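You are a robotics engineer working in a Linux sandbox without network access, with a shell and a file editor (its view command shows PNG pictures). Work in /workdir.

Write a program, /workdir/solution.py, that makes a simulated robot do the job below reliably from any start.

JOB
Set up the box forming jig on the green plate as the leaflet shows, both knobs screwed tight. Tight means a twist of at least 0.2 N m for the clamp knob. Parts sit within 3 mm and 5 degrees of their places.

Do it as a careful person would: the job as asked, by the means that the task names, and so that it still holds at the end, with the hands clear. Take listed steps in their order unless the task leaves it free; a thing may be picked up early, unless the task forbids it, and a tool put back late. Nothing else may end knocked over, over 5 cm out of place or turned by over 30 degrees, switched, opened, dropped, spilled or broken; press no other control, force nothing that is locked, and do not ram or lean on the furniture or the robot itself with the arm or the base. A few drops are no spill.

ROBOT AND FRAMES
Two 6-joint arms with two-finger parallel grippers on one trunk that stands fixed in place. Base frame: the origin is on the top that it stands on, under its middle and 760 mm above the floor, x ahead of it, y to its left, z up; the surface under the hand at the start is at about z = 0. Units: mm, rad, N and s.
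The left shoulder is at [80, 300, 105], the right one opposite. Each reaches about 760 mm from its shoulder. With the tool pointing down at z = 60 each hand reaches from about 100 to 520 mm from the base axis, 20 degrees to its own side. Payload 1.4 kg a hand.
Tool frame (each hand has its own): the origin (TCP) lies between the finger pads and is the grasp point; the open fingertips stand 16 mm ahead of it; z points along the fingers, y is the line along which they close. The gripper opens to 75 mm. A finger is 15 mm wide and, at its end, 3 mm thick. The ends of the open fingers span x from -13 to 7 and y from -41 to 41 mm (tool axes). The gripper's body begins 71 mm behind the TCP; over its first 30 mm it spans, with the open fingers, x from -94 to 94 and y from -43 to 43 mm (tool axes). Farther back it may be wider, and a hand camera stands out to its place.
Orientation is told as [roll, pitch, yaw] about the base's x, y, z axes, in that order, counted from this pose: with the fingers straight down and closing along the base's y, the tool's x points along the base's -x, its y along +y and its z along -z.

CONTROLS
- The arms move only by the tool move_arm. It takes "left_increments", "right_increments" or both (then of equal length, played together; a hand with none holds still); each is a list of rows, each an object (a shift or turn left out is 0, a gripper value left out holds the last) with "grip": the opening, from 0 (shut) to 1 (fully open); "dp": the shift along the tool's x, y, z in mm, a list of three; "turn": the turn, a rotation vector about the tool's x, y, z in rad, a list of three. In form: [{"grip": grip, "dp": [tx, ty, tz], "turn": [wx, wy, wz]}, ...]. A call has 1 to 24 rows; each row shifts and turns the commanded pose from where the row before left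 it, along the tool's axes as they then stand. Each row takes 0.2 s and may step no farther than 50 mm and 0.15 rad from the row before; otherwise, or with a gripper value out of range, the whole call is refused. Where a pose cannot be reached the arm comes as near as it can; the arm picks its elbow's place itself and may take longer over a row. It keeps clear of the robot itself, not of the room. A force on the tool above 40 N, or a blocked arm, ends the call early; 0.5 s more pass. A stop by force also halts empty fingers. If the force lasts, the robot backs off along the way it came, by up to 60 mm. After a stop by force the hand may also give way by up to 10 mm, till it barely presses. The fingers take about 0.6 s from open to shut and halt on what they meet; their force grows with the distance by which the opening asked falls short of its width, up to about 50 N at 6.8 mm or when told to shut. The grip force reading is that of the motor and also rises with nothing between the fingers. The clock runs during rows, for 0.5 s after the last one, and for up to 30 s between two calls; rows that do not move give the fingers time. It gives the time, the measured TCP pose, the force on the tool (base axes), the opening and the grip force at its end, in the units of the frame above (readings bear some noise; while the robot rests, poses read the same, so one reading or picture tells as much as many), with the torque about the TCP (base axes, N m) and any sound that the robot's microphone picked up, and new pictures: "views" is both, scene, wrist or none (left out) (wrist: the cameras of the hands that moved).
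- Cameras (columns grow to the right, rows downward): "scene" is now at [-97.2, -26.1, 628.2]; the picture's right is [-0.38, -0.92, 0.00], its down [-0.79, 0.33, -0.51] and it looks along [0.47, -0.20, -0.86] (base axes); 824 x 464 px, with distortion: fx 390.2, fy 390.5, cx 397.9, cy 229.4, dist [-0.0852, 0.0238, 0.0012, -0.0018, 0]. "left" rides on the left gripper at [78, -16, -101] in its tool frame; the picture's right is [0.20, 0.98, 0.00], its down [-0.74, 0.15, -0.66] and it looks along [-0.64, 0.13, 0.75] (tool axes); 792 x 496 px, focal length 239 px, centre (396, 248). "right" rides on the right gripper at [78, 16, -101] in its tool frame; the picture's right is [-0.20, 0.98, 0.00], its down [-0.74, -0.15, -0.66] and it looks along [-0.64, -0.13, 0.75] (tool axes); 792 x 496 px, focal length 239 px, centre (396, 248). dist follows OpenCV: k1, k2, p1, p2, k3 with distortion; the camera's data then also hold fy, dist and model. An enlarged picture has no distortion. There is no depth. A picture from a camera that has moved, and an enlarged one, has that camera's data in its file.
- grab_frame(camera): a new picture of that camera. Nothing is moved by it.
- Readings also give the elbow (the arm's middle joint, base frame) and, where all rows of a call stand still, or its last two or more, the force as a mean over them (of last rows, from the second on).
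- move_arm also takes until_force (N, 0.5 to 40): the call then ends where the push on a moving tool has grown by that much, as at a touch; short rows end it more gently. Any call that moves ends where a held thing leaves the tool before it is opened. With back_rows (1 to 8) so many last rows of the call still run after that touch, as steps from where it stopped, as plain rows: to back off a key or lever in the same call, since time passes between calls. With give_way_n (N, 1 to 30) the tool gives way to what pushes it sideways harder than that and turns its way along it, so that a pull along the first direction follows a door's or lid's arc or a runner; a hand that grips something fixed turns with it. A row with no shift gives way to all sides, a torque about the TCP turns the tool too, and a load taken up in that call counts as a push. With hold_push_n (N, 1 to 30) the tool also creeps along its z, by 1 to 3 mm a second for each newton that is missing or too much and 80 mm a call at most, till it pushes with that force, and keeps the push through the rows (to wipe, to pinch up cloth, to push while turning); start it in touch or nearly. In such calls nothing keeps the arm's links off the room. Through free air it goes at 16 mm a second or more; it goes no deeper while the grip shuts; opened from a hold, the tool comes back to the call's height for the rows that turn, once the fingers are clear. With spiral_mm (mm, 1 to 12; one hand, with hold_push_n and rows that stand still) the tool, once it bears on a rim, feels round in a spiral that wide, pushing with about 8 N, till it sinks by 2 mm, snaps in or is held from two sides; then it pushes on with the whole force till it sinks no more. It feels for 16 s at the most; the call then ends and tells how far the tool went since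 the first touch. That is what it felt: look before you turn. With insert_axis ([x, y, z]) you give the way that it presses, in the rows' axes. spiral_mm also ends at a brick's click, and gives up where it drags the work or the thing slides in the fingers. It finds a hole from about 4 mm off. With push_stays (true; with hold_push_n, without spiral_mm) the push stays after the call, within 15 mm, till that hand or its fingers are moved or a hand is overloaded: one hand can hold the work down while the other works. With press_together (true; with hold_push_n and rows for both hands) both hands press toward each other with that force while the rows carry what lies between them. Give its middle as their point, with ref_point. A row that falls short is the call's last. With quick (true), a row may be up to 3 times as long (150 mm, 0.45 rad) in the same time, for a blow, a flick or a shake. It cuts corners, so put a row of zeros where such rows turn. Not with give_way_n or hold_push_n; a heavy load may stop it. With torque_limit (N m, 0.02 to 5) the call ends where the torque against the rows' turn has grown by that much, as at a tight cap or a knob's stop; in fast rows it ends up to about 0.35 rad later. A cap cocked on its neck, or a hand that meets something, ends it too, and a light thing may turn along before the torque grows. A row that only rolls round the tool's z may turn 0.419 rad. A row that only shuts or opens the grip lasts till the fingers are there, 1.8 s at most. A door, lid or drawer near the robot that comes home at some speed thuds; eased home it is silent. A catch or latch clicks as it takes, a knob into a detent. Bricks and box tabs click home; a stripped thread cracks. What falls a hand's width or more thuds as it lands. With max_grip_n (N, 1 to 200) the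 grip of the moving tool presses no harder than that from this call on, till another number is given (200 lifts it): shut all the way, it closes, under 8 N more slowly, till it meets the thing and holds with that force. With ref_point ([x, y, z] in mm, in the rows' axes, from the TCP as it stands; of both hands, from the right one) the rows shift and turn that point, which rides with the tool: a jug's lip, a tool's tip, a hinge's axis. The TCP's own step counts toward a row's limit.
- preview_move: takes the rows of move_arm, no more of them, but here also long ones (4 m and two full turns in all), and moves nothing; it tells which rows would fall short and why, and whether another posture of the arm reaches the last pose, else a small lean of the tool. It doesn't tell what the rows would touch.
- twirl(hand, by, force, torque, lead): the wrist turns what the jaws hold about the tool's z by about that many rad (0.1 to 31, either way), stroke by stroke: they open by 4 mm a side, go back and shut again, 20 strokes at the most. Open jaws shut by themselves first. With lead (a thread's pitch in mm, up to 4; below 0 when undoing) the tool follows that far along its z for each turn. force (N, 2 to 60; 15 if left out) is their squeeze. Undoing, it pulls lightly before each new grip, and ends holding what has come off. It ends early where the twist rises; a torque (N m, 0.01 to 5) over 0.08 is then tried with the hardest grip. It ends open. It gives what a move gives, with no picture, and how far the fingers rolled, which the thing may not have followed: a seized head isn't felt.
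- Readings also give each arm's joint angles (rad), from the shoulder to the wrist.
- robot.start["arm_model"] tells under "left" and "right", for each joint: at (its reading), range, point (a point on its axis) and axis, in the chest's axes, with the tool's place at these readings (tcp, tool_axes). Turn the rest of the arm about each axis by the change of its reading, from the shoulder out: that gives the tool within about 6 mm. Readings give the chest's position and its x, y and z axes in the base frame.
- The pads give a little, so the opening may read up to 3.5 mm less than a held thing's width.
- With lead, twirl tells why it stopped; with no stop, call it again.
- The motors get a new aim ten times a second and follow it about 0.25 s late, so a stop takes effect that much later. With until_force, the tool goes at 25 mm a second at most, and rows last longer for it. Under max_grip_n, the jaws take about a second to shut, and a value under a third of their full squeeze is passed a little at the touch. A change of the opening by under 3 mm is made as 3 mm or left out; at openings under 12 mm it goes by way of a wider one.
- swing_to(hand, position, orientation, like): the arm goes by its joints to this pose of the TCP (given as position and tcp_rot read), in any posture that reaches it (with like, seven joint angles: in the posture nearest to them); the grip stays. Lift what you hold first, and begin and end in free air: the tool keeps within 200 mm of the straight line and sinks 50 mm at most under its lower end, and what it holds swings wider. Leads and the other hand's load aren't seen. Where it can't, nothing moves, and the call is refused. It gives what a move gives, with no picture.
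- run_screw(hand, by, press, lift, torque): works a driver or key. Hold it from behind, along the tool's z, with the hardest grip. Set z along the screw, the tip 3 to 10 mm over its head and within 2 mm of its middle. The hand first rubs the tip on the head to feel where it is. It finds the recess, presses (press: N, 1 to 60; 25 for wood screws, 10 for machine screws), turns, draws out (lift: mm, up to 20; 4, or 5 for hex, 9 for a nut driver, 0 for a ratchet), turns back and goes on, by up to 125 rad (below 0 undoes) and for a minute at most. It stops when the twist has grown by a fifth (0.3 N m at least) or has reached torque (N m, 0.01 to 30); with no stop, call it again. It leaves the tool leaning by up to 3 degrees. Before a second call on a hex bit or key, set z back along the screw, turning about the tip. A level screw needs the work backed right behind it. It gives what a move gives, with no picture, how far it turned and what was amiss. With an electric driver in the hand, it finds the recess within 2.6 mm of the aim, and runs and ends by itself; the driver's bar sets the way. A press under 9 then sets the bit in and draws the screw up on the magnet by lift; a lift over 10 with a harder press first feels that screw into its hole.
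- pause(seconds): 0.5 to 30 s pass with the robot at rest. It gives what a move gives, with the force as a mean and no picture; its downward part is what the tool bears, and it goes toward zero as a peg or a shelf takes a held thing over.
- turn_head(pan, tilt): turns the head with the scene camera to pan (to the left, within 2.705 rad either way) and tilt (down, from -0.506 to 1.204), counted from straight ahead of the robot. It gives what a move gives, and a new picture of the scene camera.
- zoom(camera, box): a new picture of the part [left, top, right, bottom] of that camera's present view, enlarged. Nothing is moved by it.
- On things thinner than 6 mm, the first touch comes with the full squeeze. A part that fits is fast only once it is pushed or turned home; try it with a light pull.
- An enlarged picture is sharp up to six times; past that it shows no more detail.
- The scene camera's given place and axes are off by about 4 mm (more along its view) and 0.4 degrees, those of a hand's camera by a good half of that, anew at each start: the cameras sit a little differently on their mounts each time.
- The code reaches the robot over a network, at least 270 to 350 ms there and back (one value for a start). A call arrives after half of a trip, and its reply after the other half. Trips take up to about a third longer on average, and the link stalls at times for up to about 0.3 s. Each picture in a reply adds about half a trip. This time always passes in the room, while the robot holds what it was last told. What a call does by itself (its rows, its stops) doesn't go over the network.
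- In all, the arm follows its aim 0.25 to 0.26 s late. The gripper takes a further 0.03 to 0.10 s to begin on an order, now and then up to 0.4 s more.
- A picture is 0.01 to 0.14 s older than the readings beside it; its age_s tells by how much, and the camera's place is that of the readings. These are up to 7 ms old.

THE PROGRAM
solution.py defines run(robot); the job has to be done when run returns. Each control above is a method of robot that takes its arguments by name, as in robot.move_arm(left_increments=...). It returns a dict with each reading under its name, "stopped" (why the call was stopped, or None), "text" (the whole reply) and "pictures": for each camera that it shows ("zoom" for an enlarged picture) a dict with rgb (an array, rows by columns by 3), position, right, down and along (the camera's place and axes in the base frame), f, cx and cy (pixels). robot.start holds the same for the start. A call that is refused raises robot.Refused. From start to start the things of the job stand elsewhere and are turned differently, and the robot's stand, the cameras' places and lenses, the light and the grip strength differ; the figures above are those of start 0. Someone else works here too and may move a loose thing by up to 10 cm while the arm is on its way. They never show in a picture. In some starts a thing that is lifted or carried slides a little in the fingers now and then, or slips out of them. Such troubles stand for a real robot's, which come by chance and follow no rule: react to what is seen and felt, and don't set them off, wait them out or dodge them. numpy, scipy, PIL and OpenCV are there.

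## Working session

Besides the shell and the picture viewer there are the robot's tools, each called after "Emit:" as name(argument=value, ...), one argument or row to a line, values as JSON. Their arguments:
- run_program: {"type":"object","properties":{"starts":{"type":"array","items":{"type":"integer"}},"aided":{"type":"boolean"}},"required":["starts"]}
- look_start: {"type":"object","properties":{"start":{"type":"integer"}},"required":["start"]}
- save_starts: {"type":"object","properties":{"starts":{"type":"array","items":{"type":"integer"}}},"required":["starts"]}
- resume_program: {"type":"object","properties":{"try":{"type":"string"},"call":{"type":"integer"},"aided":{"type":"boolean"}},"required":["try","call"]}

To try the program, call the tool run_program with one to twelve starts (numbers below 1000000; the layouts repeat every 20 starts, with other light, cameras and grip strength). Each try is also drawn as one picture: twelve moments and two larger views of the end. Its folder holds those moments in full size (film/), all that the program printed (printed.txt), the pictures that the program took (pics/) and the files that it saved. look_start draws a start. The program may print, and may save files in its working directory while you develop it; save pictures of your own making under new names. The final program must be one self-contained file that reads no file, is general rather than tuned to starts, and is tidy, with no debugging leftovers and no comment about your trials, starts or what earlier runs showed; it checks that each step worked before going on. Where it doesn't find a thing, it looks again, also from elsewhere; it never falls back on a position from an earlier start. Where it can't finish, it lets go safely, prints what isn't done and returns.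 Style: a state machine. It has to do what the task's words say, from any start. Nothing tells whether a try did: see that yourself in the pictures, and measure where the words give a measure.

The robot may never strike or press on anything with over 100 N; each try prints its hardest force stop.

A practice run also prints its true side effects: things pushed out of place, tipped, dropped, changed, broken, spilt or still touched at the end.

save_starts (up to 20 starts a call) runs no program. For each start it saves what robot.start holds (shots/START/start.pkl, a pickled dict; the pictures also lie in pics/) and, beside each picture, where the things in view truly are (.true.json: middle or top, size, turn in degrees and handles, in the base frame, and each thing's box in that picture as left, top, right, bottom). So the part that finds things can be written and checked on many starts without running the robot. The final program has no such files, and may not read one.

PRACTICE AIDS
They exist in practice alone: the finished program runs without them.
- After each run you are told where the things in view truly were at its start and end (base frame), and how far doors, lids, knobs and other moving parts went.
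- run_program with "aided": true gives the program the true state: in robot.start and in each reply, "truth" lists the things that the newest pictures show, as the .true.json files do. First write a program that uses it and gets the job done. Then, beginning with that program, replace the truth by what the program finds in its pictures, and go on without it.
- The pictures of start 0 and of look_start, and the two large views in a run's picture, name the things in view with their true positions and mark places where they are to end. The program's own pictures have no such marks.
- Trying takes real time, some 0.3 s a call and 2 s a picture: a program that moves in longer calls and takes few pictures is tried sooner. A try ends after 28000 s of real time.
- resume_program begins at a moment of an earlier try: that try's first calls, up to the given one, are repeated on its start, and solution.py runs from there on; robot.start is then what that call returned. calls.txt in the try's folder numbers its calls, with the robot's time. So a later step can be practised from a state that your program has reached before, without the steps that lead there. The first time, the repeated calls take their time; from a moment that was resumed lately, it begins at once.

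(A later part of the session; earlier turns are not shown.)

Emit:
run_program(
  starts=[42,43,44,47,50,51,53,57],
)

```text
start 42: the program ran to its end; ended at 901 s after 491 calls; force stops 0; side effects: none; picture: runs/018_start42/film.png
truly, at the start (base frame, mm): jig plate middle [290.0, -155.0, 19.0], turned -90.0 degrees; corner block middle [220.0, 121.0, 23.0], turned -90.0 degrees; corner block middle [216.0, 37.0, 23.0], turned -131.0 degrees; corner block middle [286.0, 121.0, 23.0], turned 0.0 degrees; corner block middle [286.0, 49.0, 23.0], turned -90.0 degrees; side fence middle [344.0, 85.0, 20.0], turned -90.0 degrees; side fence middle [397.0, 85.0, 20.0], turned -90.0 degrees; former block middle [376.0, -470.0, 34.0], turned 61.0 degrees; creasing stick middle [213.0, -447.0, 59.0], turned -90.0 degrees; clamp knob middle [213.0, -341.0, 19.0], turned -90.0 degrees; front wall middle [392.0, 258.0, 20.0], turned to 13.0 degrees (shut 90.0, open 0.0); front wall middle [372.0, 312.0, 14.0], turned to -0.0 degrees (shut 90.0, open 0.0); box blank middle [442.0, 318.0, 16.0], turned -130.0 degrees; far front hook tab middle [405.0, 250.0, 12.0], turned to -0.0 degrees (shut 90.0, open 0.0); near lid corner tab middle [387.0, 260.0, 4.0], turned to 0.0 degrees (shut 90.0, open 0.0); near lid corner tab middle [393.0, 249.0, 3.0], turned to 0.0 degrees (shut 90.0, open 0.0)
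truly, at the end (base frame, mm): jig plate middle [290.0, -155.0, 19.0], turned -90.0 degrees; corner block middle [342.0, -68.0, 23.0], turned 0.0 degrees; corner block middle [343.0, -242.0, 23.0], turned -90.0 degrees; corner block middle [239.0, -69.0, 23.0], turned 90.0 degrees; corner block middle [238.0, -242.0, 23.0], turned 180.0 degrees; side fence middle [219.0, -156.0, 20.0], turned -90.0 degrees; side fence middle [361.0, -155.0, 20.0], turned -90.0 degrees; former block middle [290.0, -155.0, 33.0], turned 90.0 degrees; creasing stick middle [290.0, -279.0, 59.0], turned -135.0 degrees; clamp knob middle [219.0, -155.0, 42.0], turned 53.0 degrees; clamp knob middle [361.0, -155.0, 42.0], turned 8.0 degrees; yellow t-shirt middle [78.0, 594.0, 32.0], its own corners (two of the hem, then the upper outer ends) [[-1.0, 589.0, 1.0], [71.0, 599.0, 1.0], [127.0, 496.0, 1.0], [23.0, 671.0, 1.0]], the middle of its top edge [161.0, 572.0, 5.0], 20% lying open; far lid corner tab middle [251.0, 425.0, 1.0], turned to 0.0 degrees (shut 90.0, open 0.0); far lid corner tab middle [280.0, 441.0, 5.0], turned to 0.0 degrees (shut 90.0, open 0.0); far lid corner tab middle [269.0, 431.0, 4.0], turned to 0.0 degrees (shut 90.0, open 0.0); near end wall middle [321.0, 469.0, 14.0], turned to -0.0 degrees (shut 90.0, open 0.0)
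truly, parts that move: front wall turns from 90 (shut) to 0 (open) degrees: 13 at the start, 13 to 13 on the way, 13 at the end; front wall turns from 90 (shut) to 0 (open) degrees: -0 at the start, -0 to -0 on the way, -0 at the end; far front hook tab turns from 90 (shut) to 0 (open) degrees: -0 at the start, -0 to 20 on the way, 20 at the end; near lid corner tab turns from 90 (shut) to 0 (open) degrees: 0 at the start, 0 to 0 on the way, 0 at the end; near lid corner tab turns from 90 (shut) to 0 (open) degrees: 0 at the start, 0 to 0 on the way, 0 at the end; near lid side flap turns from 90 (shut) to 0 (open) degrees: 88.7 at the start, 88.7 to 88.7 on the way, 88.7 at the end; far lid side flap turns from 90 (shut) to 0 (open) degrees: 88.7 at the start, 88.7 to 88.7 on the way, 88.7 at the end; far lid corner tab turns from 90 (shut) to 0 (open) degrees: 0 at the start, 0 to 0 on the way, 0 at the end
Setback in state release: the fence does not sit in its place
The jig is set up.

start 43: the program ran to its end; ended at 957 s after 474 calls; force stops 0; side effects: none; picture: runs/018_start43/film.png
truly, at the start (base frame, mm): jig plate middle [261.0, -58.0, 19.0], turned -176.0 degrees; corner block middle [201.0, 228.0, 23.0], turned -88.0 degrees; corner block middle [189.0, 151.0, 23.0], turned 126.0 degrees; corner block middle [286.0, 221.0, 23.0], turned 0.0 degrees; corner block middle [286.0, 149.0, 23.0], turned -90.0 degrees; side fence middle [344.0, 185.0, 20.0], turned -90.0 degrees; side fence middle [397.0, 185.0, 20.0], turned -90.0 degrees; former block middle [333.0, -353.0, 34.0], turned -79.0 degrees; creasing stick middle [212.0, -350.0, 59.0], turned -87.0 degrees; clamp knob middle [236.0, -229.0, 19.0], turned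 -143.0 degrees; clamp knob middle [384.0, -225.0, 19.0], turned -163.0 degrees; front wall middle [392.0, 358.0, 20.0], turned to 13.0 degrees (shut 90.0, open 0.0); far front hook tab middle [405.0, 350.0, 12.0], turned to -0.0 degrees (shut 90.0, open 0.0); far front hook tab middle [476.0, 292.0, 26.0], turned to 20.0 degrees (shut 90.0, open 0.0); near lid corner tab middle [393.0, 349.0, 3.0], turned to 0.0 degrees (shut 90.0, open 0.0); near lid corner tab middle [384.0, 345.0, 2.0], turned to 0.0 degrees (shut 90.0, open 0.0)
truly, at the end (base frame, mm): jig plate middle [261.0, -58.0, 19.0], turned -176.0 degrees; corner block middle [345.0, -1.0, 23.0], turned 4.0 degrees; corner block middle [351.0, -105.0, 23.0], turned -86.0 degrees; corner block middle [170.0, -12.0, 23.0], turned 94.0 degrees; corner block middle [177.0, -115.0, 23.0], turned -176.0 degrees; side fence middle [255.0, 12.0, 20.0], turned -176.0 degrees; side fence middle [266.0, -129.0, 20.0], turned 4.0 degrees; former block middle [261.0, -57.0, 33.0], turned -176.0 degrees; creasing stick middle [139.0, -66.0, 59.0], turned -54.0 degrees; clamp knob middle [256.0, 13.0, 42.0], turned 101.0 degrees; clamp knob middle [266.0, -129.0, 42.0], turned 105.0 degrees; yellow t-shirt middle [78.0, 694.0, 32.0], its own corners (two of the hem, then the upper outer ends) [[-1.0, 689.0, 1.0], [71.0, 699.0, 1.0], [127.0, 596.0, 1.0], [23.0, 771.0, 1.0]], the middle of its top edge [161.0, 672.0, 5.0], 20% lying open; far lid corner tab middle [251.0, 525.0, 1.0], turned to 0.0 degrees (shut 90.0, open 0.0); far lid corner tab middle [269.0, 531.0, 4.0], turned to 0.0 degrees (shut 90.0, open 0.0); charging plug middle [158.0, -437.0, 4.0], turned -154.0 degrees; far lid corner tab middle [280.0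, 541.0, 5.0], turned to 0.0 degrees (shut 90.0, open 0.0)
truly, parts that move: front wall turns from 90 (shut) to 0 (open) degrees: 13 at the start, 13 to 13 on the way, 13 at the end; far front hook tab turns from 90 (shut) to 0 (open) degrees: -0 at the start, -0 to -0 on the way, -0 at the end; far front hook tab turns from 90 (shut) to 0 (open) degrees: 20 at the start, 20 to 20 on the way, 20 at the end; near lid corner tab turns from 90 (shut) to 0 (open) degrees: 0 at the start, 0 to 0 on the way, 0 at the end; near lid corner tab turns from 90 (shut) to 0 (open) degrees: 0 at the start, 0 to 0 on the way, 0 at the end; far lid side flap turns from 90 (shut) to 0 (open) degrees: 88.7 at the start, 88.7 to 88.7 on the way, 88.7 at the end; far lid side flap turns from 90 (shut) to 0 (open) degrees: 88.7 at the start, 88.7 to 88.7 on the way, 88.7 at the end; far lid corner tab turns from 90 (shut) to 0 (open) degrees: 0 at the start, 0 to 0 on the way, 0 at the end
The jig is set up.

start 44: the program ran to its end; ended at 1419 s after 759 calls; force stops 0; side effects: none; picture: runs/018_start44/film.png
truly, at the start (base frame, mm): jig plate middle [246.0, -69.0, 19.0], turned 9.0 degrees; corner block middle [208.0, 248.0, 23.0], turned -126.0 degrees; corner block middle [180.0, 137.0, 21.0], turned -107.0 degrees; corner block middle [286.0, 240.0, 23.0], turned -151.0 degrees; corner block middle [263.0, 134.0, 23.0], turned -5.0 degrees; side fence middle [344.0, 185.0, 20.0], turned -90.0 degrees; side fence middle [397.0, 185.0, 20.0], turned -90.0 degrees; former block middle [394.0, -303.0, 33.0], turned -19.0 degrees; creasing stick middle [213.0, -347.0, 59.0], turned -90.0 degrees; clamp knob middle [213.0, -241.0, 19.0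], turned -90.0 degrees; clamp knob middle [239.0, -287.0, 19.0], turned 167.0 degrees; front wall middle [392.0, 358.0, 20.0], turned to 13.0 degrees (shut 90.0, open 0.0); far front hook tab middle [405.0, 350.0, 12.0], turned to -0.0 degrees (shut 90.0, open 0.0); far front hook tab middle [476.0, 292.0, 26.0], turned to 20.0 degrees (shut 90.0, open 0.0); near lid corner tab middle [393.0, 349.0, 3.0], turned to 0.0 degrees (shut 90.0, open 0.0); near lid corner tab middle [384.0, 345.0, 2.0], turned to 0.0 degrees (shut 90.0, open 0.0)
truly, at the end (base frame, mm): jig plate middle [246.0, -69.0, 19.0], turned 9.0 degrees; corner block middle [168.0, -134.0, 23.0], turned -171.0 degrees; corner block middle [153.0, -31.0, 23.0], turned 98.0 degrees; corner block middle [340.0, -106.0, 23.0], turned -81.0 degrees; corner block middle [324.0, -4.0, 23.0], turned 9.0 degrees; side fence middle [235.0, 1.0, 20.0], turned 9.0 degrees; side fence middle [256.0, -139.0, 20.0], turned 9.0 degrees; former block middle [247.0, -68.0, 33.0], turned 9.0 degrees; creasing stick middle [267.0, -279.0, 18.0], turned -92.0 degrees; clamp knob middle [257.0, -139.0, 42.0], turned 103.0 degrees; clamp knob middle [235.0, 1.0, 42.0], turned 117.0 degrees; yellow t-shirt middle [78.0, 694.0, 32.0], its own corners (two of the hem, then the upper outer ends) [[-1.0, 689.0, 1.0], [71.0, 699.0, 1.0], [127.0, 596.0, 1.0], [23.0, 771.0, 1.0]], the middle of its top edge [161.0, 672.0, 5.0], 20% lying open; far lid corner tab middle [251.0, 525.0, 1.0], turned to 0.0 degrees (shut 90.0, open 0.0); far lid corner tab middle [269.0, 531.0, 4.0], turned to 0.0 degrees (shut 90.0, open 0.0); near front hook tab middle [266.0, 516.0, 13.0], turned to -0.0 degrees (shut 90.0, open 0.0); far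 lid corner tab middle [280.0, 541.0, 5.0], turned to 0.0 degrees (shut 90.0, open 0.0)
truly, parts that move: front wall turns from 90 (shut) to 0 (open) degrees: 13 at the start, -0.1 to 13 on the way, -0 at the end; far front hook tab turns from 90 (shut) to 0 (open) degrees: -0 at the start, -0 to -0 on the way, -0 at the end; far front hook tab turns from 90 (shut) to 0 (open) degrees: 20 at the start, 20 to 20 on the way, 20 at the end; near lid corner tab turns from 90 (shut) to 0 (open) degrees: 0 at the start, 0 to 0 on the way, 0 at the end; near lid corner tab turns from 90 (shut) to 0 (open) degrees: 0 at the start, 0 to 0 on the way, 0 at the end; far lid side flap turns from 90 (shut) to 0 (open) degrees: 88.7 at the start, 88.7 to 88.7 on the way, 88.7 at the end; near lid side flap turns from 90 (shut) to 0 (open) degrees: 88.7 at the start, 88.7 to 88.7 on the way, 88.7 at the end; far lid corner tab turns from 90 (shut) to 0 (open) degrees: 0 at the start, 0 to 0 on the way, 0 at the end
Setback in state approach: the block is not where it was
Setback in state retry: the stick does not go in
Setback in state release: the stick is not where it was put
Setback in state grip: the jaws have missed the stick
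Not done: stick.

start 47: the program ran to its end; ended at 1064 s after 519 calls; force stops 0; side effects: none; picture: runs/018_start47/film.png
truly, at the start (base frame, mm): jig plate middle [290.0, -155.0, 19.0], turned -90.0 degrees; corner block middle [220.0, 121.0, 23.0], turned -90.0 degrees; corner block middle [195.0, 44.0, 23.0], turned -114.0 degrees; corner block middle [291.0, 143.0, 23.0], turned -177.0 degrees; corner block middle [286.0, 49.0, 23.0], turned -90.0 degrees; side fence middle [344.0, 85.0, 20.0], turned -90.0 degrees; side fence middle [397.0, 85.0, 20.0], turned -90.0 degrees; former block middle [383.0, -455.0, 34.0], turned 119.0 degrees; creasing stick middle [213.0, -447.0, 59.0], turned -90.0 degrees; clamp knob middle [261.0, -381.0, 19.0], turned -176.0 degrees; clamp knob middle [213.0, -393.0, 19.0], turned -90.0 degrees; front wall middle [392.0, 258.0, 20.0], turned to 13.0 degrees (shut 90.0, open 0.0); front wall middle [372.0, 312.0, 14.0], turned to -0.0 degrees (shut 90.0, open 0.0); box blank middle [442.0, 318.0, 16.0], turned -130.0 degrees; far front hook tab middle [405.0, 250.0, 12.0], turned to -0.0 degrees (shut 90.0, open 0.0); near lid corner tab middle [387.0, 260.0, 4.0], turned to 0.0 degrees (shut 90.0, open 0.0)
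truly, at the end (base frame, mm): jig plate middle [290.0, -155.0, 19.0], turned -90.0 degrees; corner block middle [238.0, -242.0, 23.0], turned -179.0 degrees; corner block middle [341.0, -242.0, 23.0], turned -90.0 degrees; corner block middle [238.0, -68.0, 23.0], turned 90.0 degrees; corner block middle [343.0, -68.0, 23.0], turned 0.0 degrees; side fence middle [219.0, -155.0, 20.0], turned -90.0 degrees; side fence middle [362.0, -155.0, 20.0], turned -90.0 degrees; former block middle [291.0, -154.0, 33.0], turned -90.0 degrees; creasing stick middle [289.0, -279.0, 59.0], turned -123.0 degrees; clamp knob middle [219.0, -155.0, 42.0], turned -83.0 degrees; clamp knob middle [361.0, -155.0, 42.0], turned -38.0 degrees; yellow t-shirt middle [78.0, 594.0, 32.0], its own corners (two of the hem, then the upper outer ends) [[-1.0, 589.0, 1.0], [71.0, 599.0, 1.0], [127.0, 496.0, 1.0], [23.0, 671.0, 1.0]], the middle of its top edge [161.0, 572.0, 5.0], 20% lying open; charging plug middle [158.0, -537.0, 4.0], turned -154.0 degrees; far lid corner tab middle [251.0, 425.0, 1.0], turned to 0.0 degrees (shut 90.0, open 0.0); far lid corner tab middle [280.0, 441.0, 5.0], turned to 0.0 degrees (shut 90.0, open 0.0); far lid corner tab middle [269.0, 431.0, 4.0], turned to 0.0 degrees (shut 90.0, open 0.0)
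truly, parts that move: front wall turns from 90 (shut) to 0 (open) degrees: 13 at the start, 13 to 13 on the way, 13 at the end; front wall turns from 90 (shut) to 0 (open) degrees: -0 at the start, -0 to -0 on the way, -0 at the end; far front hook tab turns from 90 (shut) to 0 (open) degrees: -0 at the start, -0 to 20 on the way, 20 at the end; near lid corner tab turns from 90 (shut) to 0 (open) degrees: 0 at the start, 0 to 89.2 on the way, 89.2 at the end; far lid corner tab turns from 90 (shut) to 0 (open) degrees: 0 at the start, 0 to 0 on the way, 0 at the end; near end wall turns from 90 (shut) to 0 (open) degrees: -0 at the start, -0 to -0 on the way, -0 at the end; near front hook tab turns from 90 (shut) to 0 (open) degrees: -0 at the start, -0 to -0 on the way, -0 at the end; far lid corner tab turns from 90 (shut) to 0 (open) degrees: 0 at the start, 0 to 0 on the way, 0 at the end
Setback in state approach: the fence is not where it was
Setback in state approach: the fence is not where it was
The jig is set up.

start 50: the program ran to its end; ended at 963 s after 521 calls; force stops 0; side effects: none; picture: runs/018_start50/film.png
truly, at the start (base frame, mm): jig plate middle [245.0, -131.0, 19.0], turned 12.0 degrees; corner block middle [223.0, 105.0, 23.0], turned -4.0 degrees; corner block middle [187.0, 28.0, 22.0], turned 90.0 degrees; corner block middle [286.0, 121.0, 23.0], turned 0.0 degrees; corner block middle [286.0, 49.0, 23.0], turned -90.0 degrees; side fence middle [344.0, 85.0, 20.0], turned -90.0 degrees; side fence middle [397.0, 85.0, 20.0], turned -90.0 degrees; former block middle [422.0, -379.0, 33.0], turned -8.0 degrees; creasing stick middle [213.0, -447.0, 59.0], turned -90.0 degrees; clamp knob middle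 [213.0, -341.0, 19.0], turned -90.0 degrees; front wall middle [392.0, 258.0, 20.0], turned to 13.0 degrees (shut 90.0, open 0.0); front wall middle [372.0, 312.0, 14.0], turned to -0.0 degrees (shut 90.0, open 0.0); box blank middle [442.0, 318.0, 16.0], turned -130.0 degrees; far front hook tab middle [405.0, 250.0, 12.0], turned to -0.0 degrees (shut 90.0, open 0.0); near lid corner tab middle [387.0, 260.0, 4.0], turned to 0.0 degrees (shut 90.0, open 0.0); near front hook tab middle [314.0, 328.0, 30.0], turned to 36.0 degrees (shut 90.0, open 0.0)
truly, at the end (base frame, mm): jig plate middle [245.0, -131.0, 19.0], turned 12.0 degrees; corner block middle [149.0, -98.0, 23.0], turned 102.0 degrees; corner block middle [171.0, -200.0, 23.0], turned -168.0 degrees; corner block middle [320.0, -63.0, 23.0], turned 11.0 degrees; corner block middle [340.0, -164.0, 23.0], turned -78.0 degrees; side fence middle [231.0, -62.0, 20.0], turned -169.0 degrees; side fence middle [260.0, -200.0, 20.0], turned -169.0 degrees; former block middle [245.0, -130.0, 33.0], turned 12.0 degrees; creasing stick middle [366.0, -107.0, 59.0], turned -60.0 degrees; clamp knob middle [259.0, -201.0, 42.0], turned 151.0 degrees; clamp knob middle [231.0, -62.0, 42.0], turned -113.0 degrees; yellow t-shirt middle [78.0, 594.0, 32.0], its own corners (two of the hem, then the upper outer ends) [[-1.0, 589.0, 1.0], [71.0, 599.0, 1.0], [127.0, 496.0, 1.0], [23.0, 671.0, 1.0]], the middle of its top edge [161.0, 572.0, 5.0], 20% lying open; charging plug middle [158.0, -537.0, 4.0], turned -154.0 degrees; far lid corner tab middle [251.0, 425.0, 1.0], turned to 0.0 degrees (shut 90.0, open 0.0); far lid corner tab middle [280.0, 441.0, 5.0], turned to 0.0 degrees (shut 90.0, open 0.0); far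 lid corner tab middle [269.0, 431.0, 4.0], turned to 0.0 degrees (shut 90.0, open 0.0)
truly, parts that move: front wall turns from 90 (shut) to 0 (open) degrees: 13 at the start, 13 to 13 on the way, 13 at the end; front wall turns from 90 (shut) to 0 (open) degrees: -0 at the start, -0 to -0 on the way, -0 at the end; far front hook tab turns from 90 (shut) to 0 (open) degrees: -0 at the start, -0 to 20 on the way, 20 at the end; near lid corner tab turns from 90 (shut) to 0 (open) degrees: 0 at the start, 0 to 0 on the way, 0 at the end; near front hook tab turns from 90 (shut) to 0 (open) degrees: 36 at the start, -0 to 36 on the way, 36 at the end; far lid side flap turns from 90 (shut) to 0 (open) degrees: 88.7 at the start, 88.7 to 88.7 on the way, 88.7 at the end; near end wall turns from 90 (shut) to 0 (open) degrees: -0 at the start, -0 to -0 on the way, -0 at the end; far lid corner tab turns from 90 (shut) to 0 (open) degrees: -0 at the start, -0 to -0 on the way, 0 at the end
The jig is set up.

start 51: the program ran to its end; ended at 1375 s after 788 calls; force stops 0; side effects: none; picture: runs/018_start51/film.png
truly, at the start (base frame, mm): jig plate middle [243.0, -157.0, 19.0], turned -96.0 degrees; corner block middle [219.0, 141.0, 23.0], turned 82.0 degrees; corner block middle [214.0, 34.0, 23.0], turned 171.0 degrees; corner block middle [286.0, 121.0, 23.0], turned 0.0 degrees; corner block middle [290.0, 32.0, 23.0], turned -177.0 degrees; side fence middle [344.0, 85.0, 20.0], turned -90.0 degrees; side fence middle [397.0, 85.0, 20.0], turned -90.0 degrees; former block middle [333.0, -395.0, 33.0], turned 0.0 degrees; creasing stick middle [213.0, -447.0, 59.0], turned -90.0 degrees; clamp knob middle [213.0, -341.0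, 19.0], turned -90.0 degrees; front wall middle [392.0, 258.0, 20.0], turned to 13.0 degrees (shut 90.0, open 0.0); front wall middle [372.0, 312.0, 14.0], turned to -0.0 degrees (shut 90.0, open 0.0); box blank middle [442.0, 318.0, 16.0], turned -130.0 degrees; far front hook tab middle [405.0, 250.0, 12.0], turned to -0.0 degrees (shut 90.0, open 0.0); near lid corner tab middle [387.0, 260.0, 4.0], turned to 0.0 degrees (shut 90.0, open 0.0); near lid corner tab middle [393.0, 249.0, 3.0], turned to 0.0 degrees (shut 90.0, open 0.0)
truly, at the end (base frame, mm): jig plate middle [243.0, -157.0, 19.0], turned -96.0 degrees; corner block middle [182.0, -238.0, 23.0], turned 175.0 degrees; corner block middle [200.0, -65.0, 23.0], turned 84.0 degrees; corner block middle [304.0, -75.0, 23.0], turned -6.0 degrees; corner block middle [285.0, -249.0, 23.0], turned -96.0 degrees; side fence middle [173.0, -149.0, 20.0], turned -96.0 degrees; side fence middle [314.0, -163.0, 20.0], turned -96.0 degrees; former block middle [243.0, -157.0, 33.0], turned 84.0 degrees; creasing stick middle [231.0, -280.0, 59.0], turned -35.0 degrees; clamp knob middle [172.0, -150.0, 42.0], turned 45.0 degrees; clamp knob middle [314.0, -164.0, 42.0], turned -130.0 degrees; yellow t-shirt middle [78.0, 594.0, 32.0], its own corners (two of the hem, then the upper outer ends) [[-1.0, 589.0, 1.0], [71.0, 599.0, 1.0], [127.0, 496.0, 1.0], [23.0, 671.0, 1.0]], the middle of its top edge [161.0, 572.0, 5.0], 20% lying open; far lid corner tab middle [251.0, 425.0, 1.0], turned to 0.0 degrees (shut 90.0, open 0.0); far lid corner tab middle [280.0, 441.0, 5.0], turned to 0.0 degrees (shut 90.0, open 0.0); far lid corner tab middle [269.0, 431.0, 4.0], turned to 0.0 degrees (shut 90.0, open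 0.0); near end wall middle [321.0, 469.0, 14.0], turned to -0.0 degrees (shut 90.0, open 0.0)
truly, parts that move: front wall turns from 90 (shut) to 0 (open) degrees: 13 at the start, 13 to 13 on the way, 13 at the end; front wall turns from 90 (shut) to 0 (open) degrees: -0 at the start, -0 to -0 on the way, -0 at the end; far front hook tab turns from 90 (shut) to 0 (open) degrees: -0 at the start, -0 to 20 on the way, 20 at the end; near lid corner tab turns from 90 (shut) to 0 (open) degrees: 0 at the start, 0 to 0 on the way, 0 at the end; near lid corner tab turns from 90 (shut) to 0 (open) degrees: 0 at the start, 0 to 0 on the way, 0 at the end; far lid side flap turns from 90 (shut) to 0 (open) degrees: 88.7 at the start, 88.7 to 88.7 on the way, 88.7 at the end; box lid turns from 0 (shut) to 150 (open) degrees: 2.5 at the start, 2.5 to 2.5 on the way, 2.5 at the end; far lid corner tab turns from 90 (shut) to 0 (open) degrees: 0 at the start, 0 to 0 on the way, 0 at the end
Setback in state release: the fence does not sit in its place
Setback in state release: the stick does not sit in its place
Setback in state grip: the jaws have missed the stick
Setback in state release: the stick does not sit in its place
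Setback in state release: the stick does not sit in its place
The jig is set up.

start 53: the program ran to its end; ended at 954 s after 480 calls; force stops 0; side effects: none; picture: runs/018_start53/film.png
truly, at the start (base frame, mm): jig plate middle [237.0, -143.0, 19.0], turned 1.0 degrees; corner block middle [191.0, 150.0, 24.0], turned 169.0 degrees; corner block middle [185.0, 54.0, 22.0], turned 61.0 degrees; corner block middle [286.0, 121.0, 23.0], turned 0.0 degrees; corner block middle [286.0, 49.0, 23.0], turned -90.0 degrees; side fence middle [344.0, 85.0, 20.0], turned -90.0 degrees; side fence middle [397.0, 85.0, 20.0], turned -90.0 degrees; former block middle [361.0, -414.0, 34.0], turned 59.0 degrees; creasing stick middle [213.0, -447.0, 59.0], turned -90.0 degrees; clamp knob middle [213.0, -341.0, 19.0], turned -90.0 degrees; front wall middle [392.0, 258.0, 20.0], turned to 13.0 degrees (shut 90.0, open 0.0); front wall middle [372.0, 312.0, 14.0], turned to -0.0 degrees (shut 90.0, open 0.0); box blank middle [442.0, 318.0, 16.0], turned -130.0 degrees; far front hook tab middle [405.0, 250.0, 12.0], turned to -0.0 degrees (shut 90.0, open 0.0); near lid corner tab middle [387.0, 260.0, 4.0], turned to 0.0 degrees (shut 90.0, open 0.0); near lid corner tab middle [393.0, 249.0, 3.0], turned to 0.0 degrees (shut 90.0, open 0.0)
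truly, at the end (base frame, mm): jig plate middle [237.0, -143.0, 19.0], turned 2.0 degrees; corner block middle [326.0, -193.0, 23.0], turned -89.0 degrees; corner block middle [323.0, -88.0, 23.0], turned 2.0 degrees; corner block middle [149.0, -94.0, 23.0], turned 91.0 degrees; corner block middle [151.0, -196.0, 23.0], turned -178.0 degrees; side fence middle [234.0, -73.0, 20.0], turned 2.0 degrees; side fence middle [239.0, -214.0, 20.0], turned -179.0 degrees; former block middle [238.0, -142.0, 33.0], turned 1.0 degrees; creasing stick middle [362.0, -139.0, 59.0], turned -70.0 degrees; clamp knob middle [239.0, -214.0, 42.0], turned -127.0 degrees; clamp knob middle [235.0, -72.0, 42.0], turned -129.0 degrees; yellow t-shirt middle [78.0, 594.0, 32.0], its own corners (two of the hem, then the upper outer ends) [[-1.0, 589.0, 1.0], [71.0, 599.0, 1.0], [127.0, 496.0, 1.0], [23.0, 671.0, 1.0]], the middle of its top edge [161.0, 572.0, 5.0], 20% lying open; far lid corner tab middle [251.0, 425.0, 1.0], turned to 0.0 degrees (shut 90.0, open 0.0); far lid corner tab middle [280.0, 441.0, 5.0], turned to 0.0 degrees (shut 90.0, open 0.0); far lid corner tab middle [269.0, 431.0, 4.0], turned to 0.0 degrees (shut 90.0, open 0.0); mobile phone middle [361.0, -528.0, 5.0], turned -93.0 degrees
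truly, parts that move: front wall turns from 90 (shut) to 0 (open) degrees: 13 at the start, 13 to 13 on the way, 13 at the end; front wall turns from 90 (shut) to 0 (open) degrees: -0 at the start, -0 to -0 on the way, -0 at the end; far front hook tab turns from 90 (shut) to 0 (open) degrees: -0 at the start, -0 to 20 on the way, 20 at the end; near lid corner tab turns from 90 (shut) to 0 (open) degrees: 0 at the start, 0 to 0 on the way, 0 at the end; near lid corner tab turns from 90 (shut) to 0 (open) degrees: 0 at the start, 0 to 0 on the way, 0 at the end; far lid side flap turns from 90 (shut) to 0 (open) degrees: 88.7 at the start, 88.7 to 88.7 on the way, 88.7 at the end; far lid corner tab turns from 90 (shut) to 0 (open) degrees: 0 at the start, 0 to 0 on the way, 0 at the end; far lid corner tab turns from 90 (shut) to 0 (open) degrees: 0 at the start, 0 to 0 on the way, 0 at the end
The jig is set up.

start 57: the program ran to its end; ended at 988 s after 420 calls; force stops 0; side effects: none; picture: runs/018_start57/film.png
truly, at the start (base frame, mm): jig plate middle [290.0, -55.0, 19.0], turned -90.0 degrees; corner block middle [220.0, 221.0, 23.0], turned -90.0 degrees; corner block middle [220.0, 149.0, 23.0], turned -90.0 degrees; corner block middle [286.0, 221.0, 23.0], turned 0.0 degrees; corner block middle [286.0, 149.0, 23.0], turned -90.0 degrees; side fence middle [344.0, 185.0, 20.0], turned -90.0 degrees; side fence middle [397.0, 185.0, 20.0], turned -90.0 degrees; former block middle [362.0, -338.0, 34.0], turned 108.0 degrees; creasing stick middle [213.0, -347.0, 59.0], turned -90.0 degrees; clamp knob middle [177.0, -228.0, 14.0], turned 87.0 degrees; clamp knob middle [253.0, -311.0, 19.0], turned 94.0 degrees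; front wall middle [392.0, 358.0, 20.0], turned to 13.0 degrees (shut 90.0, open 0.0); far front hook tab middle [405.0, 350.0, 12.0], turned to -0.0 degrees (shut 90.0, open 0.0); far front hook tab middle [476.0, 292.0, 26.0], turned to 20.0 degrees (shut 90.0, open 0.0); near lid corner tab middle [393.0, 349.0, 3.0], turned to 0.0 degrees (shut 90.0, open 0.0); near lid corner tab middle [384.0, 345.0, 2.0], turned to 0.0 degrees (shut 90.0, open 0.0)
truly, at the end (base frame, mm): jig plate middle [290.0, -55.0, 19.0], turned -90.0 degrees; corner block middle [341.0, 31.0, 23.0], turned 1.0 degrees; corner block middle [343.0, -141.0, 23.0], turned -90.0 degrees; corner block middle [239.0, 33.0, 23.0], turned 90.0 degrees; corner block middle [237.0, -142.0, 23.0], turned -179.0 degrees; side fence middle [219.0, -56.0, 20.0], turned -90.0 degrees; side fence middle [362.0, -56.0, 20.0], turned -90.0 degrees; former block middle [362.0, -338.0, 34.0], turned 108.0 degrees; creasing stick middle [213.0, -347.0, 59.0], turned -90.0 degrees; clamp knob middle [177.0, -228.0, 14.0], turned 87.0 degrees; clamp knob middle [219.0, -55.0, 42.0], turned -168.0 degrees; yellow t-shirt middle [78.0, 694.0, 32.0], its own corners (two of the hem, then the upper outer ends) [[-1.0, 689.0, 1.0], [71.0, 699.0, 1.0], [127.0, 596.0, 1.0], [23.0, 771.0, 1.0]], the middle of its top edge [161.0, 672.0, 5.0], 20% lying open; far lid corner tab middle [251.0, 525.0, 1.0], turned to 0.0 degrees (shut 90.0, open 0.0); far lid corner tab middle [269.0, 531.0, 4.0], turned to 0.0 degrees (shut 90.0, open 0.0); far lid corner tab middle [280.0, 541.0, 5.0], turned to 0.0 degrees (shut 90.0, open 0.0); near front hook tab middle [266.0, 516.0, 13.0], turned to -0.0 degrees (shut 90.0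, open 0.0)
truly, parts that move: front wall turns from 90 (shut) to 0 (open) degrees: 13 at the start, -0.1 to 13 on the way, 13 at the end; far front hook tab turns from 90 (shut) to 0 (open) degrees: -0 at the start, -0 to -0 on the way, -0 at the end; far front hook tab turns from 90 (shut) to 0 (open) degrees: 20 at the start, 20 to 20 on the way, 20 at the end; near lid corner tab turns from 90 (shut) to 0 (open) degrees: 0 at the start, 0 to 0 on the way, 0 at the end; near lid corner tab turns from 90 (shut) to 0 (open) degrees: 0 at the start, 0 to 0 on the way, 0 at the end; far lid side flap turns from 90 (shut) to 0 (open) degrees: 88.7 at the start, -0 to 88.7 on the way, 88.7 at the end; near lid side flap turns from 90 (shut) to 0 (open) degrees: 88.7 at the start, 88.7 to 88.7 on the way, 88.7 at the end; near front hook tab turns from 90 (shut) to 0 (open) degrees: -0 at the start, -0 to 36 on the way, -0 at the end
Not done: knob, former, stick.
```

```bash
cd /workdir; awk '/== stick/{p=1} p' runs/018_start44/log.txt | cut -c1-215 | head -60
```

```text
== stick right cost 0.5 w 20.5 steep 14 from [ 208.3 -343.3    9.4] to [364.1 -43.2   8. ] slot 0.3s
#456 t=914 approach
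  v460 0.6s plate 0.70/88 C [ 1.2  0.3  0.7 -0.1 -0.3 -0.2] focus 0.70/194 at [ 207.1 -341.9   11.9] tilt 0.0 
  = stick right cost 0.5 w 20.5 steep 15 from [ 207.1 -341.9   11.9] to [364.1 -43.2   8. ] slot 1.0s
#460 t=920 grip
  v463 0.5s plate 0.73/88 C [ 0.7  0.5  0.3 -0.2 -0.2 -0.1] focus 0.69/196 at [ 206.9 -342.1   11.7] tilt 0.0 
#468 t=931 carry
#469 t=934 aim
  v471 0.5s plate 0.79/94 C [ 0.1  0.2  0.4  0.4 -0.1 -0.1] held 0.81/90 slip [ 3.5  0.8  7.3 -0.1  0.4  0.1] off [ 4.1 -5.8 27.4 -1.1 -0.2 -0.7] 
  v475 0.6s plate 0.77/113 C [ 0.1  0.3  0.5  0.3 -0.1  0.2] held 0.83/81 slip [ 3.9  0.8  6.7 -0.1 -0.2  0. ] off [ 0.2  0.2 28.8  0.3 -0.2  0.1] 
#475 t=938 insert
  height 26.0 [-4.2, -3.9, 4.7]
#477 t=943 retry
#482 t=949 aim
  v484 0.6s plate 0.76/115 C [ 0.1 -0.2  0.7  0.4 -0.   0.1] held 0.79/80 slip [ 4.3  1.   3.8 -0.1 -0.3 -0. ] off [-0.7 -1.2 31.5  0.  -0.   0.1] 
  v491 0.6s plate 0.74/116 C [-0.3  0.5  0.4  0.3 -0.1  0.1] held 0.79/80 slip [ 4.3  1.   3.9 -0.  -0.3 -0. ] off [ 0.6 -0.9 29.1 -0.1 -0.  -0. ] 
#491 t=956 insert
  height 4.4 [-0.4, 0.5, 7.3]
#495 t=964 retry
#499 t=969 aim
  v501 0.6s plate 0.77/113 C [-0.   0.   0.5  0.3 -0.1  0. ] held 0.81/81 slip [ 4.2  1.1  3.6 -0.   2.7 -0.1] off [-0.6 -3.5 31.6 -2.7  0.1  0.4] 
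  v504 0.5s plate 0.76/111 C [ 0.7 -0.6  0.6  0.2 -0.1 -0.1] held 0.80/81 slip [ 4.2  1.1  3.4 -0.   2.8 -0.1] off [-1.7 -0.2 29.6 -0.4 -0.2  0.2] 
#504 t=972 insert
  height 4.3 [0.8, -0.2, 8.4]
#508 t=980 retry
#512 t=985 aim
  v514 0.6s plate 0.77/112 C [ 0.4 -0.1  0.5  0.2 -0.1  0. ] held 0.77/87 slip [ 5.1  1.2  1.7  0.1  3.8 -0.3] off [-0.6 -2.3 32.4 -0.8 -0.1  0.1] 
  v522 0.5s plate 0.75/114 C [ 0.2  0.1  0.   0.2 -0.  -0. ] held 0.80/83 slip [ 4.3  1.1  3.4  0.1  4.7 -0.3] off [-0.1 -2.  27.4 -0.8  0.1  0.1] 
#522 t=993 insert
  height 4.8 [0.6, -0.8, 8.1]
#526 t=1001 retry
#530 t=1006 aim
  v532 0.5s plate 0.75/114 C [ 0.   0.2  0.5  0.2 -0.1  0.1] held 0.81/82 slip [ 4.2  1.1  3.9  0.1  5.8 -0.3] off [ 0.4 -3.  31.6 -1.1  0.1 -0. ] 
  v535 0.5s plate 0.73/115 C [ 0.9 -0.5  0.3  0.2 -0.1 -0.1] held 0.77/87 slip [ 4.8  1.2  2.   0.1  5.1 -0.3] off [ 0.4  0.4 30.5  0.7 -0.2  0.1] 
  v543 0.5s plate 0.76/114 C [ 0.4  0.   0.2  0.1 -0.1  0. ] held 0.77/87 slip [ 4.8  1.2  2.   0.1  5.3 -0.4] off [ 1.7 -0.8 29.4 -0.   0.1 -0.2] 
#543 t=1017 insert
  height 5.1 [-1.7, -2.1, 6.9]
#547 t=1025 retry
#553 t=1033 aim
  v555 0.5s plate 0.76/110 C [ 1.  -0.4  0.4  0.2 -0.1 -0.1] held 0.78/88 slip [ 4.8  1.2  2.  -0.1  7.4 -0.2] off [ 1.2 -3.6 30.  -2.   0.4 -0.2] 
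  v558 0.5s plate 0.74/113 C [ 0.8 -0.1  0.5  0.2 -0.   0. ] held 0.78/88 slip [ 4.8  1.2  2.1 -0.1  7.5 -0.2] off [-0.4  0.2 27.7 -0.5  0.1  0.1] 
#558 t=1035 insert
  height 4.7 [-2.8, -2.3, 4.9]
#562 t=1044 retry
!! Setback in state retry: the stick does not go in
#566 t=1049 recover
#567 t=1050 carry
#568 t=1054 aim
  v570 0.4s plate 0.73/87 C [ 1.2  0.1  0.4 -0.3 -0.1 -0.2] held 0.81/84 slip [ 5.5  0.9  5.3  0.4  4.6 -0.6] off [ 1.3  0.8 24.2 -0.3 -2.4  0.5] 
  v578 0.5s plate 0.72/86 C [-1.5  0.2 -1.6 -0.3  0.6 -0.2] held 0.79/87 slip [ 5.5  0.9  3.7  0.2  9.9 -0.6] off [ 0.5 -0.4 19.9  0.1  3.2 -0.1] 
   #580 move_arm {'right hand out of reach, approached as far as the arm can': "row 1 (row 1: the arm would meet the robot's bo
   #581 move_arm {'right hand out of reach, approached as far as the arm can': "row 1 (row 1: the arm would meet the robot's bo
   #582 move_arm {'right hand out of reach, approached as far as the arm can': "row 1 (row 1: the arm would meet the robot's bo
   #583 move_arm {'right hand out of reach, approached as far as the arm can': "row 1 (row 1: the arm would meet the robot's bo
   #584 move_arm {'right hand out of reach, approached as far as the arm can': "row 1 (row 1: the arm would meet the robot's bo
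  v586 0.5s plate 0.72/86 C [-0.9 -0.2 -2.  -0.3  0.7 -0.2] held 0.80/86 slip [ 5.3  1.   4.6  0.2 10.4 -0.6] off [ 0.5 -0.8 19.3  0.  -0.6  0.2] 
   #587 move_arm {'right hand out of reach, approached as far as the arm can': "row 1 (row 1: the arm would meet the robot's bo
   #588 move_arm {'right hand out of reach, approached as far as the arm can': "row 1 (row 1: the arm would meet the robot's bo
   #589 move_arm {'right hand out of reach, approached as far as the arm can': "row 1 (row 1: the arm would meet the robot's bo
   #590 move_arm {'right hand out of reach, approached as far as the arm can': "row 1 (row 1: the arm would meet the robot's bo
```

```bash
cd /workdir; awk '/== stick/{p=1} p' runs/018_start51/log.txt | grep -v '^#' | cut -c1-200 | head -50; sort -k4 -n -r /tmp/mem.log | head -2
```

```text
== stick right cost 0.8 w 20.5 steep 14 from [ 206.4 -439.1   10. ] to [ 225.9 -271.5    8. ] slot 0.3s
  v476 0.5s plate 0.81/11 C [ 0.4 -0.4 -0.1 -0.3 -0.   0.1] focus 0.76/184 at [ 209.4 -440.7    7.5] tilt 0.0 
  = stick right cost 0.6 w 20.5 steep 15 from [ 209.4 -440.7    7.5] to [ 225.9 -271.5    8. ] slot 0.9s
  v479 0.5s plate 0.79/9 C [ 0.4 -0.1  0.2 -0.3 -0.   0.2] focus 0.77/194 at [ 208.4 -440.2    8.8] tilt 0.0 
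  v486 0.7s plate 0.63/182 C [ 0.3 -2.1  0.2 -0.2  0.1  0.3] held 0.83/79 slip [ 2.  -0.6 -0.9 -0.6  1.5  0.6] off [-3.4  3.4 40.4  0.6  1.4 -0.5] 
  v490 0.6s plate 0.67/187 C [ 0.1 -2.2 -0.3 -0.1  0.1  0.1] held 0.76/77 slip [ 2.4 -0.4  0.   0.3 -2.5 -0.3] off [ 7.2 -0.5 28.4 -0.5 -4.2  0.7] 
  v495 0.7s plate 0.62/166 C [ 0.5 -2.5 -0.   0.   0.1  0. ] held 0.82/80 slip [ 2.2 -0.5 -0.9 -0.6  1.6  0.6] off [-8.5  0.5 29.6  0.3  4.6 -0.4] 
  v503 0.7s plate 0.70/179 C [-0.1 -1.9 -0.1 -0.1  0.   0.1] held 0.82/80 slip [ 2.  -0.5 -0.7 -0.6  1.5  0.5] off [ 0.8 -0.4 28.1  0.  -0.  -0.1] 
  height 23.2 [-1.2, -0.3, 11.9]
  v511 0.7s plate 0.63/170 C [ 0.1 -1.9 -0.1 -0.   0.1 -0. ] held 0.83/82 slip [ 2.7 -0.1 -2.   0.4  2.9 -0.4] off [-5.6 -3.5 31.2 -1.8  1.5  0.5] 
  v516 0.6s plate 0.69/184 C [-0.  -1.7 -0.1 -0.1  0.1  0.2] held 0.82/82 slip [ 2.7 -0.1 -2.1  0.5  2.8 -0.4] off [-0.1  0.4 28.3  0.1  0.   0. ] 
  height 0.5 [0.2, 0.7, 9.9]
  v524 0.7s plate 0.63/190 C [ 0.1 -1.7  0.1 -0.1  0.1  0.1] focus 0.81/164 at [ 221.7 -271.4   11. ] tilt 0.0 seat [-4.2  0.1  3.   0.   0.   0. ] 
!! Setback in state release: the stick does not sit in its place
  s531 0.8s plate [ 241.2 -148.4   -0. ] -96.0 | stick [ 251. -291.    7.] t19 q0.68 
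  seated 0.47/174 0.78/130 0.83/120 0.84/117 0.78/136 0.83/133 0.83/116 0.56/74 0.73/79 0.77/132
== stick right cost 1.2 w 20.5 steep 17 from [ 251.1 -291.4    7. ] to [ 228.3 -271.4    8. ] slot 0.2s
  v536 0.7s plate 0.40/353 C [-1.7 -1.2  0.1 -0.3  0.1  0.3] focus 0.27/190 at [ 251.1 -291.4    7. ] tilt 19.4 LOW plate:0.40/353 stick:0.27/190
  s536 0.7s plate [ 241.2 -148.4   -0. ] -96.0 | stick [ 245. -252.    8.] t18 q0.70 
== stick right cost 1.1 w 20.5 steep 20 from [ 244.5 -252.     7.8] to [ 228.3 -271.4    8. ] slot 0.3s
  v540 0.5s plate 0.56/144 C [-2.3 -1.  -0.3  0.   0.1  0. ] focus 0.44/136 at [ 244.5 -252.     7.8] tilt 18.4 
  s540 3.7s plate [ 241.2 -148.4   -0. ] -96.0 | stick [ 245. -290.    6.] t18 q0.58 
== stick right cost 1.0 w 20.5 steep 16 from [ 244.5 -290.3    5.9] to [ 228.3 -271.4    8. ] slot 0.3s
  v544 0.7s plate 0.40/339 C [-1.2 -0.9  0.1 -0.3  0.   0.4] focus 0.29/166 at [ 244.5 -290.3    5.9] tilt 17.7 LOW stick:0.29/166
  s544 0.8s plate [ 241.2 -148.4   -0. ] -96.0 | stick [ 248. -252.    6.] t20 q0.71 
== stick right cost 1.1 w 20.5 steep 21 from [ 248.1 -251.7    6.3] to [ 228.3 -271.4    8. ] slot 0.3s
  v548 0.5s plate 0.55/152 C [-2.  -0.9 -0.4 -0.1 -0.  -0.1] focus 0.29/192 at [ 248.1 -251.7    6.3] tilt 19.5 LOW stick:0.29/192
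  s548 0.6s plate [ 241.2 -148.4   -0. ] -96.0 | stick [ 243. -293.    7.] t19 q0.64 
== stick right cost 1.0 w 20.5 steep 16 from [ 243.3 -293.     7.1] to [ 228.3 -271.4    8. ] slot 0.2s
  v552 0.6s plate 0.39/348 C [-1.4 -0.9 -0.5 -0.2  0.1  0.4] focus 0.31/156 at [ 243.3 -293.     7.1] tilt 19.0 LOW plate:0.39/348 stick:0.31/156
  s552 0.8s plate [ 241.2 -148.4   -0. ] -96.0 | stick [ 252. -252.    8.] t22 q0.73 
== stick right cost 1.2 w 20.5 steep 21 from [ 251.9 -251.8    7.8] to [ 228.3 -271.4    8. ] slot 0.2s
  v556 0.6s plate 0.58/148 C [-2.1 -0.1 -0.4 -0.   0.1  0.1] focus 0.25/182 at [ 251.9 -251.8    7.8] tilt 21.7 LOW stick:0.25/182
  s556 3.8s plate [ 241.2 -148.4   -0. ] -96.0 | stick [ 243. -297.    6.] t21 q0.59 
== stick right cost 1.0 w 20.5 steep 18 from [ 242.7 -296.9    5.6] to [ 228.3 -271.4    8. ] slot 0.2s
  v560 0.7s plate 0.65/163 C [-1.5 -0.8 -0.2 -0.2  0.1  0.3] focus 0.26/188 at [ 242.7 -296.9    5.6] tilt 20.7 LOW stick:0.26/188
  s560 0.9s plate [ 241.2 -148.4   -0. ] -96.0 | stick [ 258. -256.   14.] t26 q0.69 
== stick right cost 1.3 w 20.5 steep 23 from [ 258.4 -255.8   14. ] to [ 228.3 -271.4    8. ] slot 0.3s
  v564 0.6s plate 0.62/176 C [-1.4 -0.3 -0.4 -0.   0.1 -0. ] focus 0.19/182 at [ 258.4 -255.8   14. ] tilt 25.6 LOW stick:0.19/182
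  s564 3.5s plate [ 241.2 -148.4   -0. ] -96.0 | stick [ 237. -297.    7.] t20 q0.60 
== stick right cost 1.1 w 20.5 steep 20 from [ 236.7 -297.4    7.4] to [ 228.3 -271.4    8. ] slot 0.2s
  v568 0.7s plate 0.59/238 C [-1.6 -0.2  0.1 -0.1  0.1  0.5] focus 0.45/180 at [ 236.7 -297.4    7.4] tilt 19.8 
  s568 3.6s plate [ 241.2 -148.4   -0. ] -96.0 | stick [ 250. -265.    9.] t18 q0.51 
== stick right cost 1.3 w 20.5 steep 29 from [ 250.  -264.9    8.7] to [ 228.3 -271.4    8. ] slot 0.3s
  v572 0.7s plate 0.41/369 C [-0.5 -3.6 -0.4  0.   0.1  0.3] focus 0.40/142 at [ 250.  -264.9    8.7] tilt 18.4 LOW stick:0.40/142
  s572 0.7s plate [ 241.2 -148.4   -0. ] -96.0 | stick [ 247. -247.   12.] t21 q0.71 
== stick right cost 1.1 w 20.5 steep 21 from [ 247.3 -247.    12.2] to [ 228.3 -271.4    8. ] slot 0.2s
  v576 0.5s plate 0.52/152 C [-1.3 -1.  -0.3 -0.  -0.   0.1] focus 0.40/140 at [ 247.3 -247.    12.2] tilt 21.3 LOW stick:0.40/140
  s576 0.6s plate [ 241.2 -148.4   -0. ] -96.0 | stick [ 245. -292.    7.] t19 q0.63 
== stick right cost 1.0 w 20.5 steep 16 from [ 245.  -291.7    7.4] to [ 228.3 -271.4    8. ] slot 0.3s
17:57:10 Mem: 3984 2232 1469 13 505 1752 3.56 1.24 0.80 11/167 4238
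17:52:10 Mem: 3984 2190 1458 13 557 1794 0.23 0.40 0.55 3/135 3989
```

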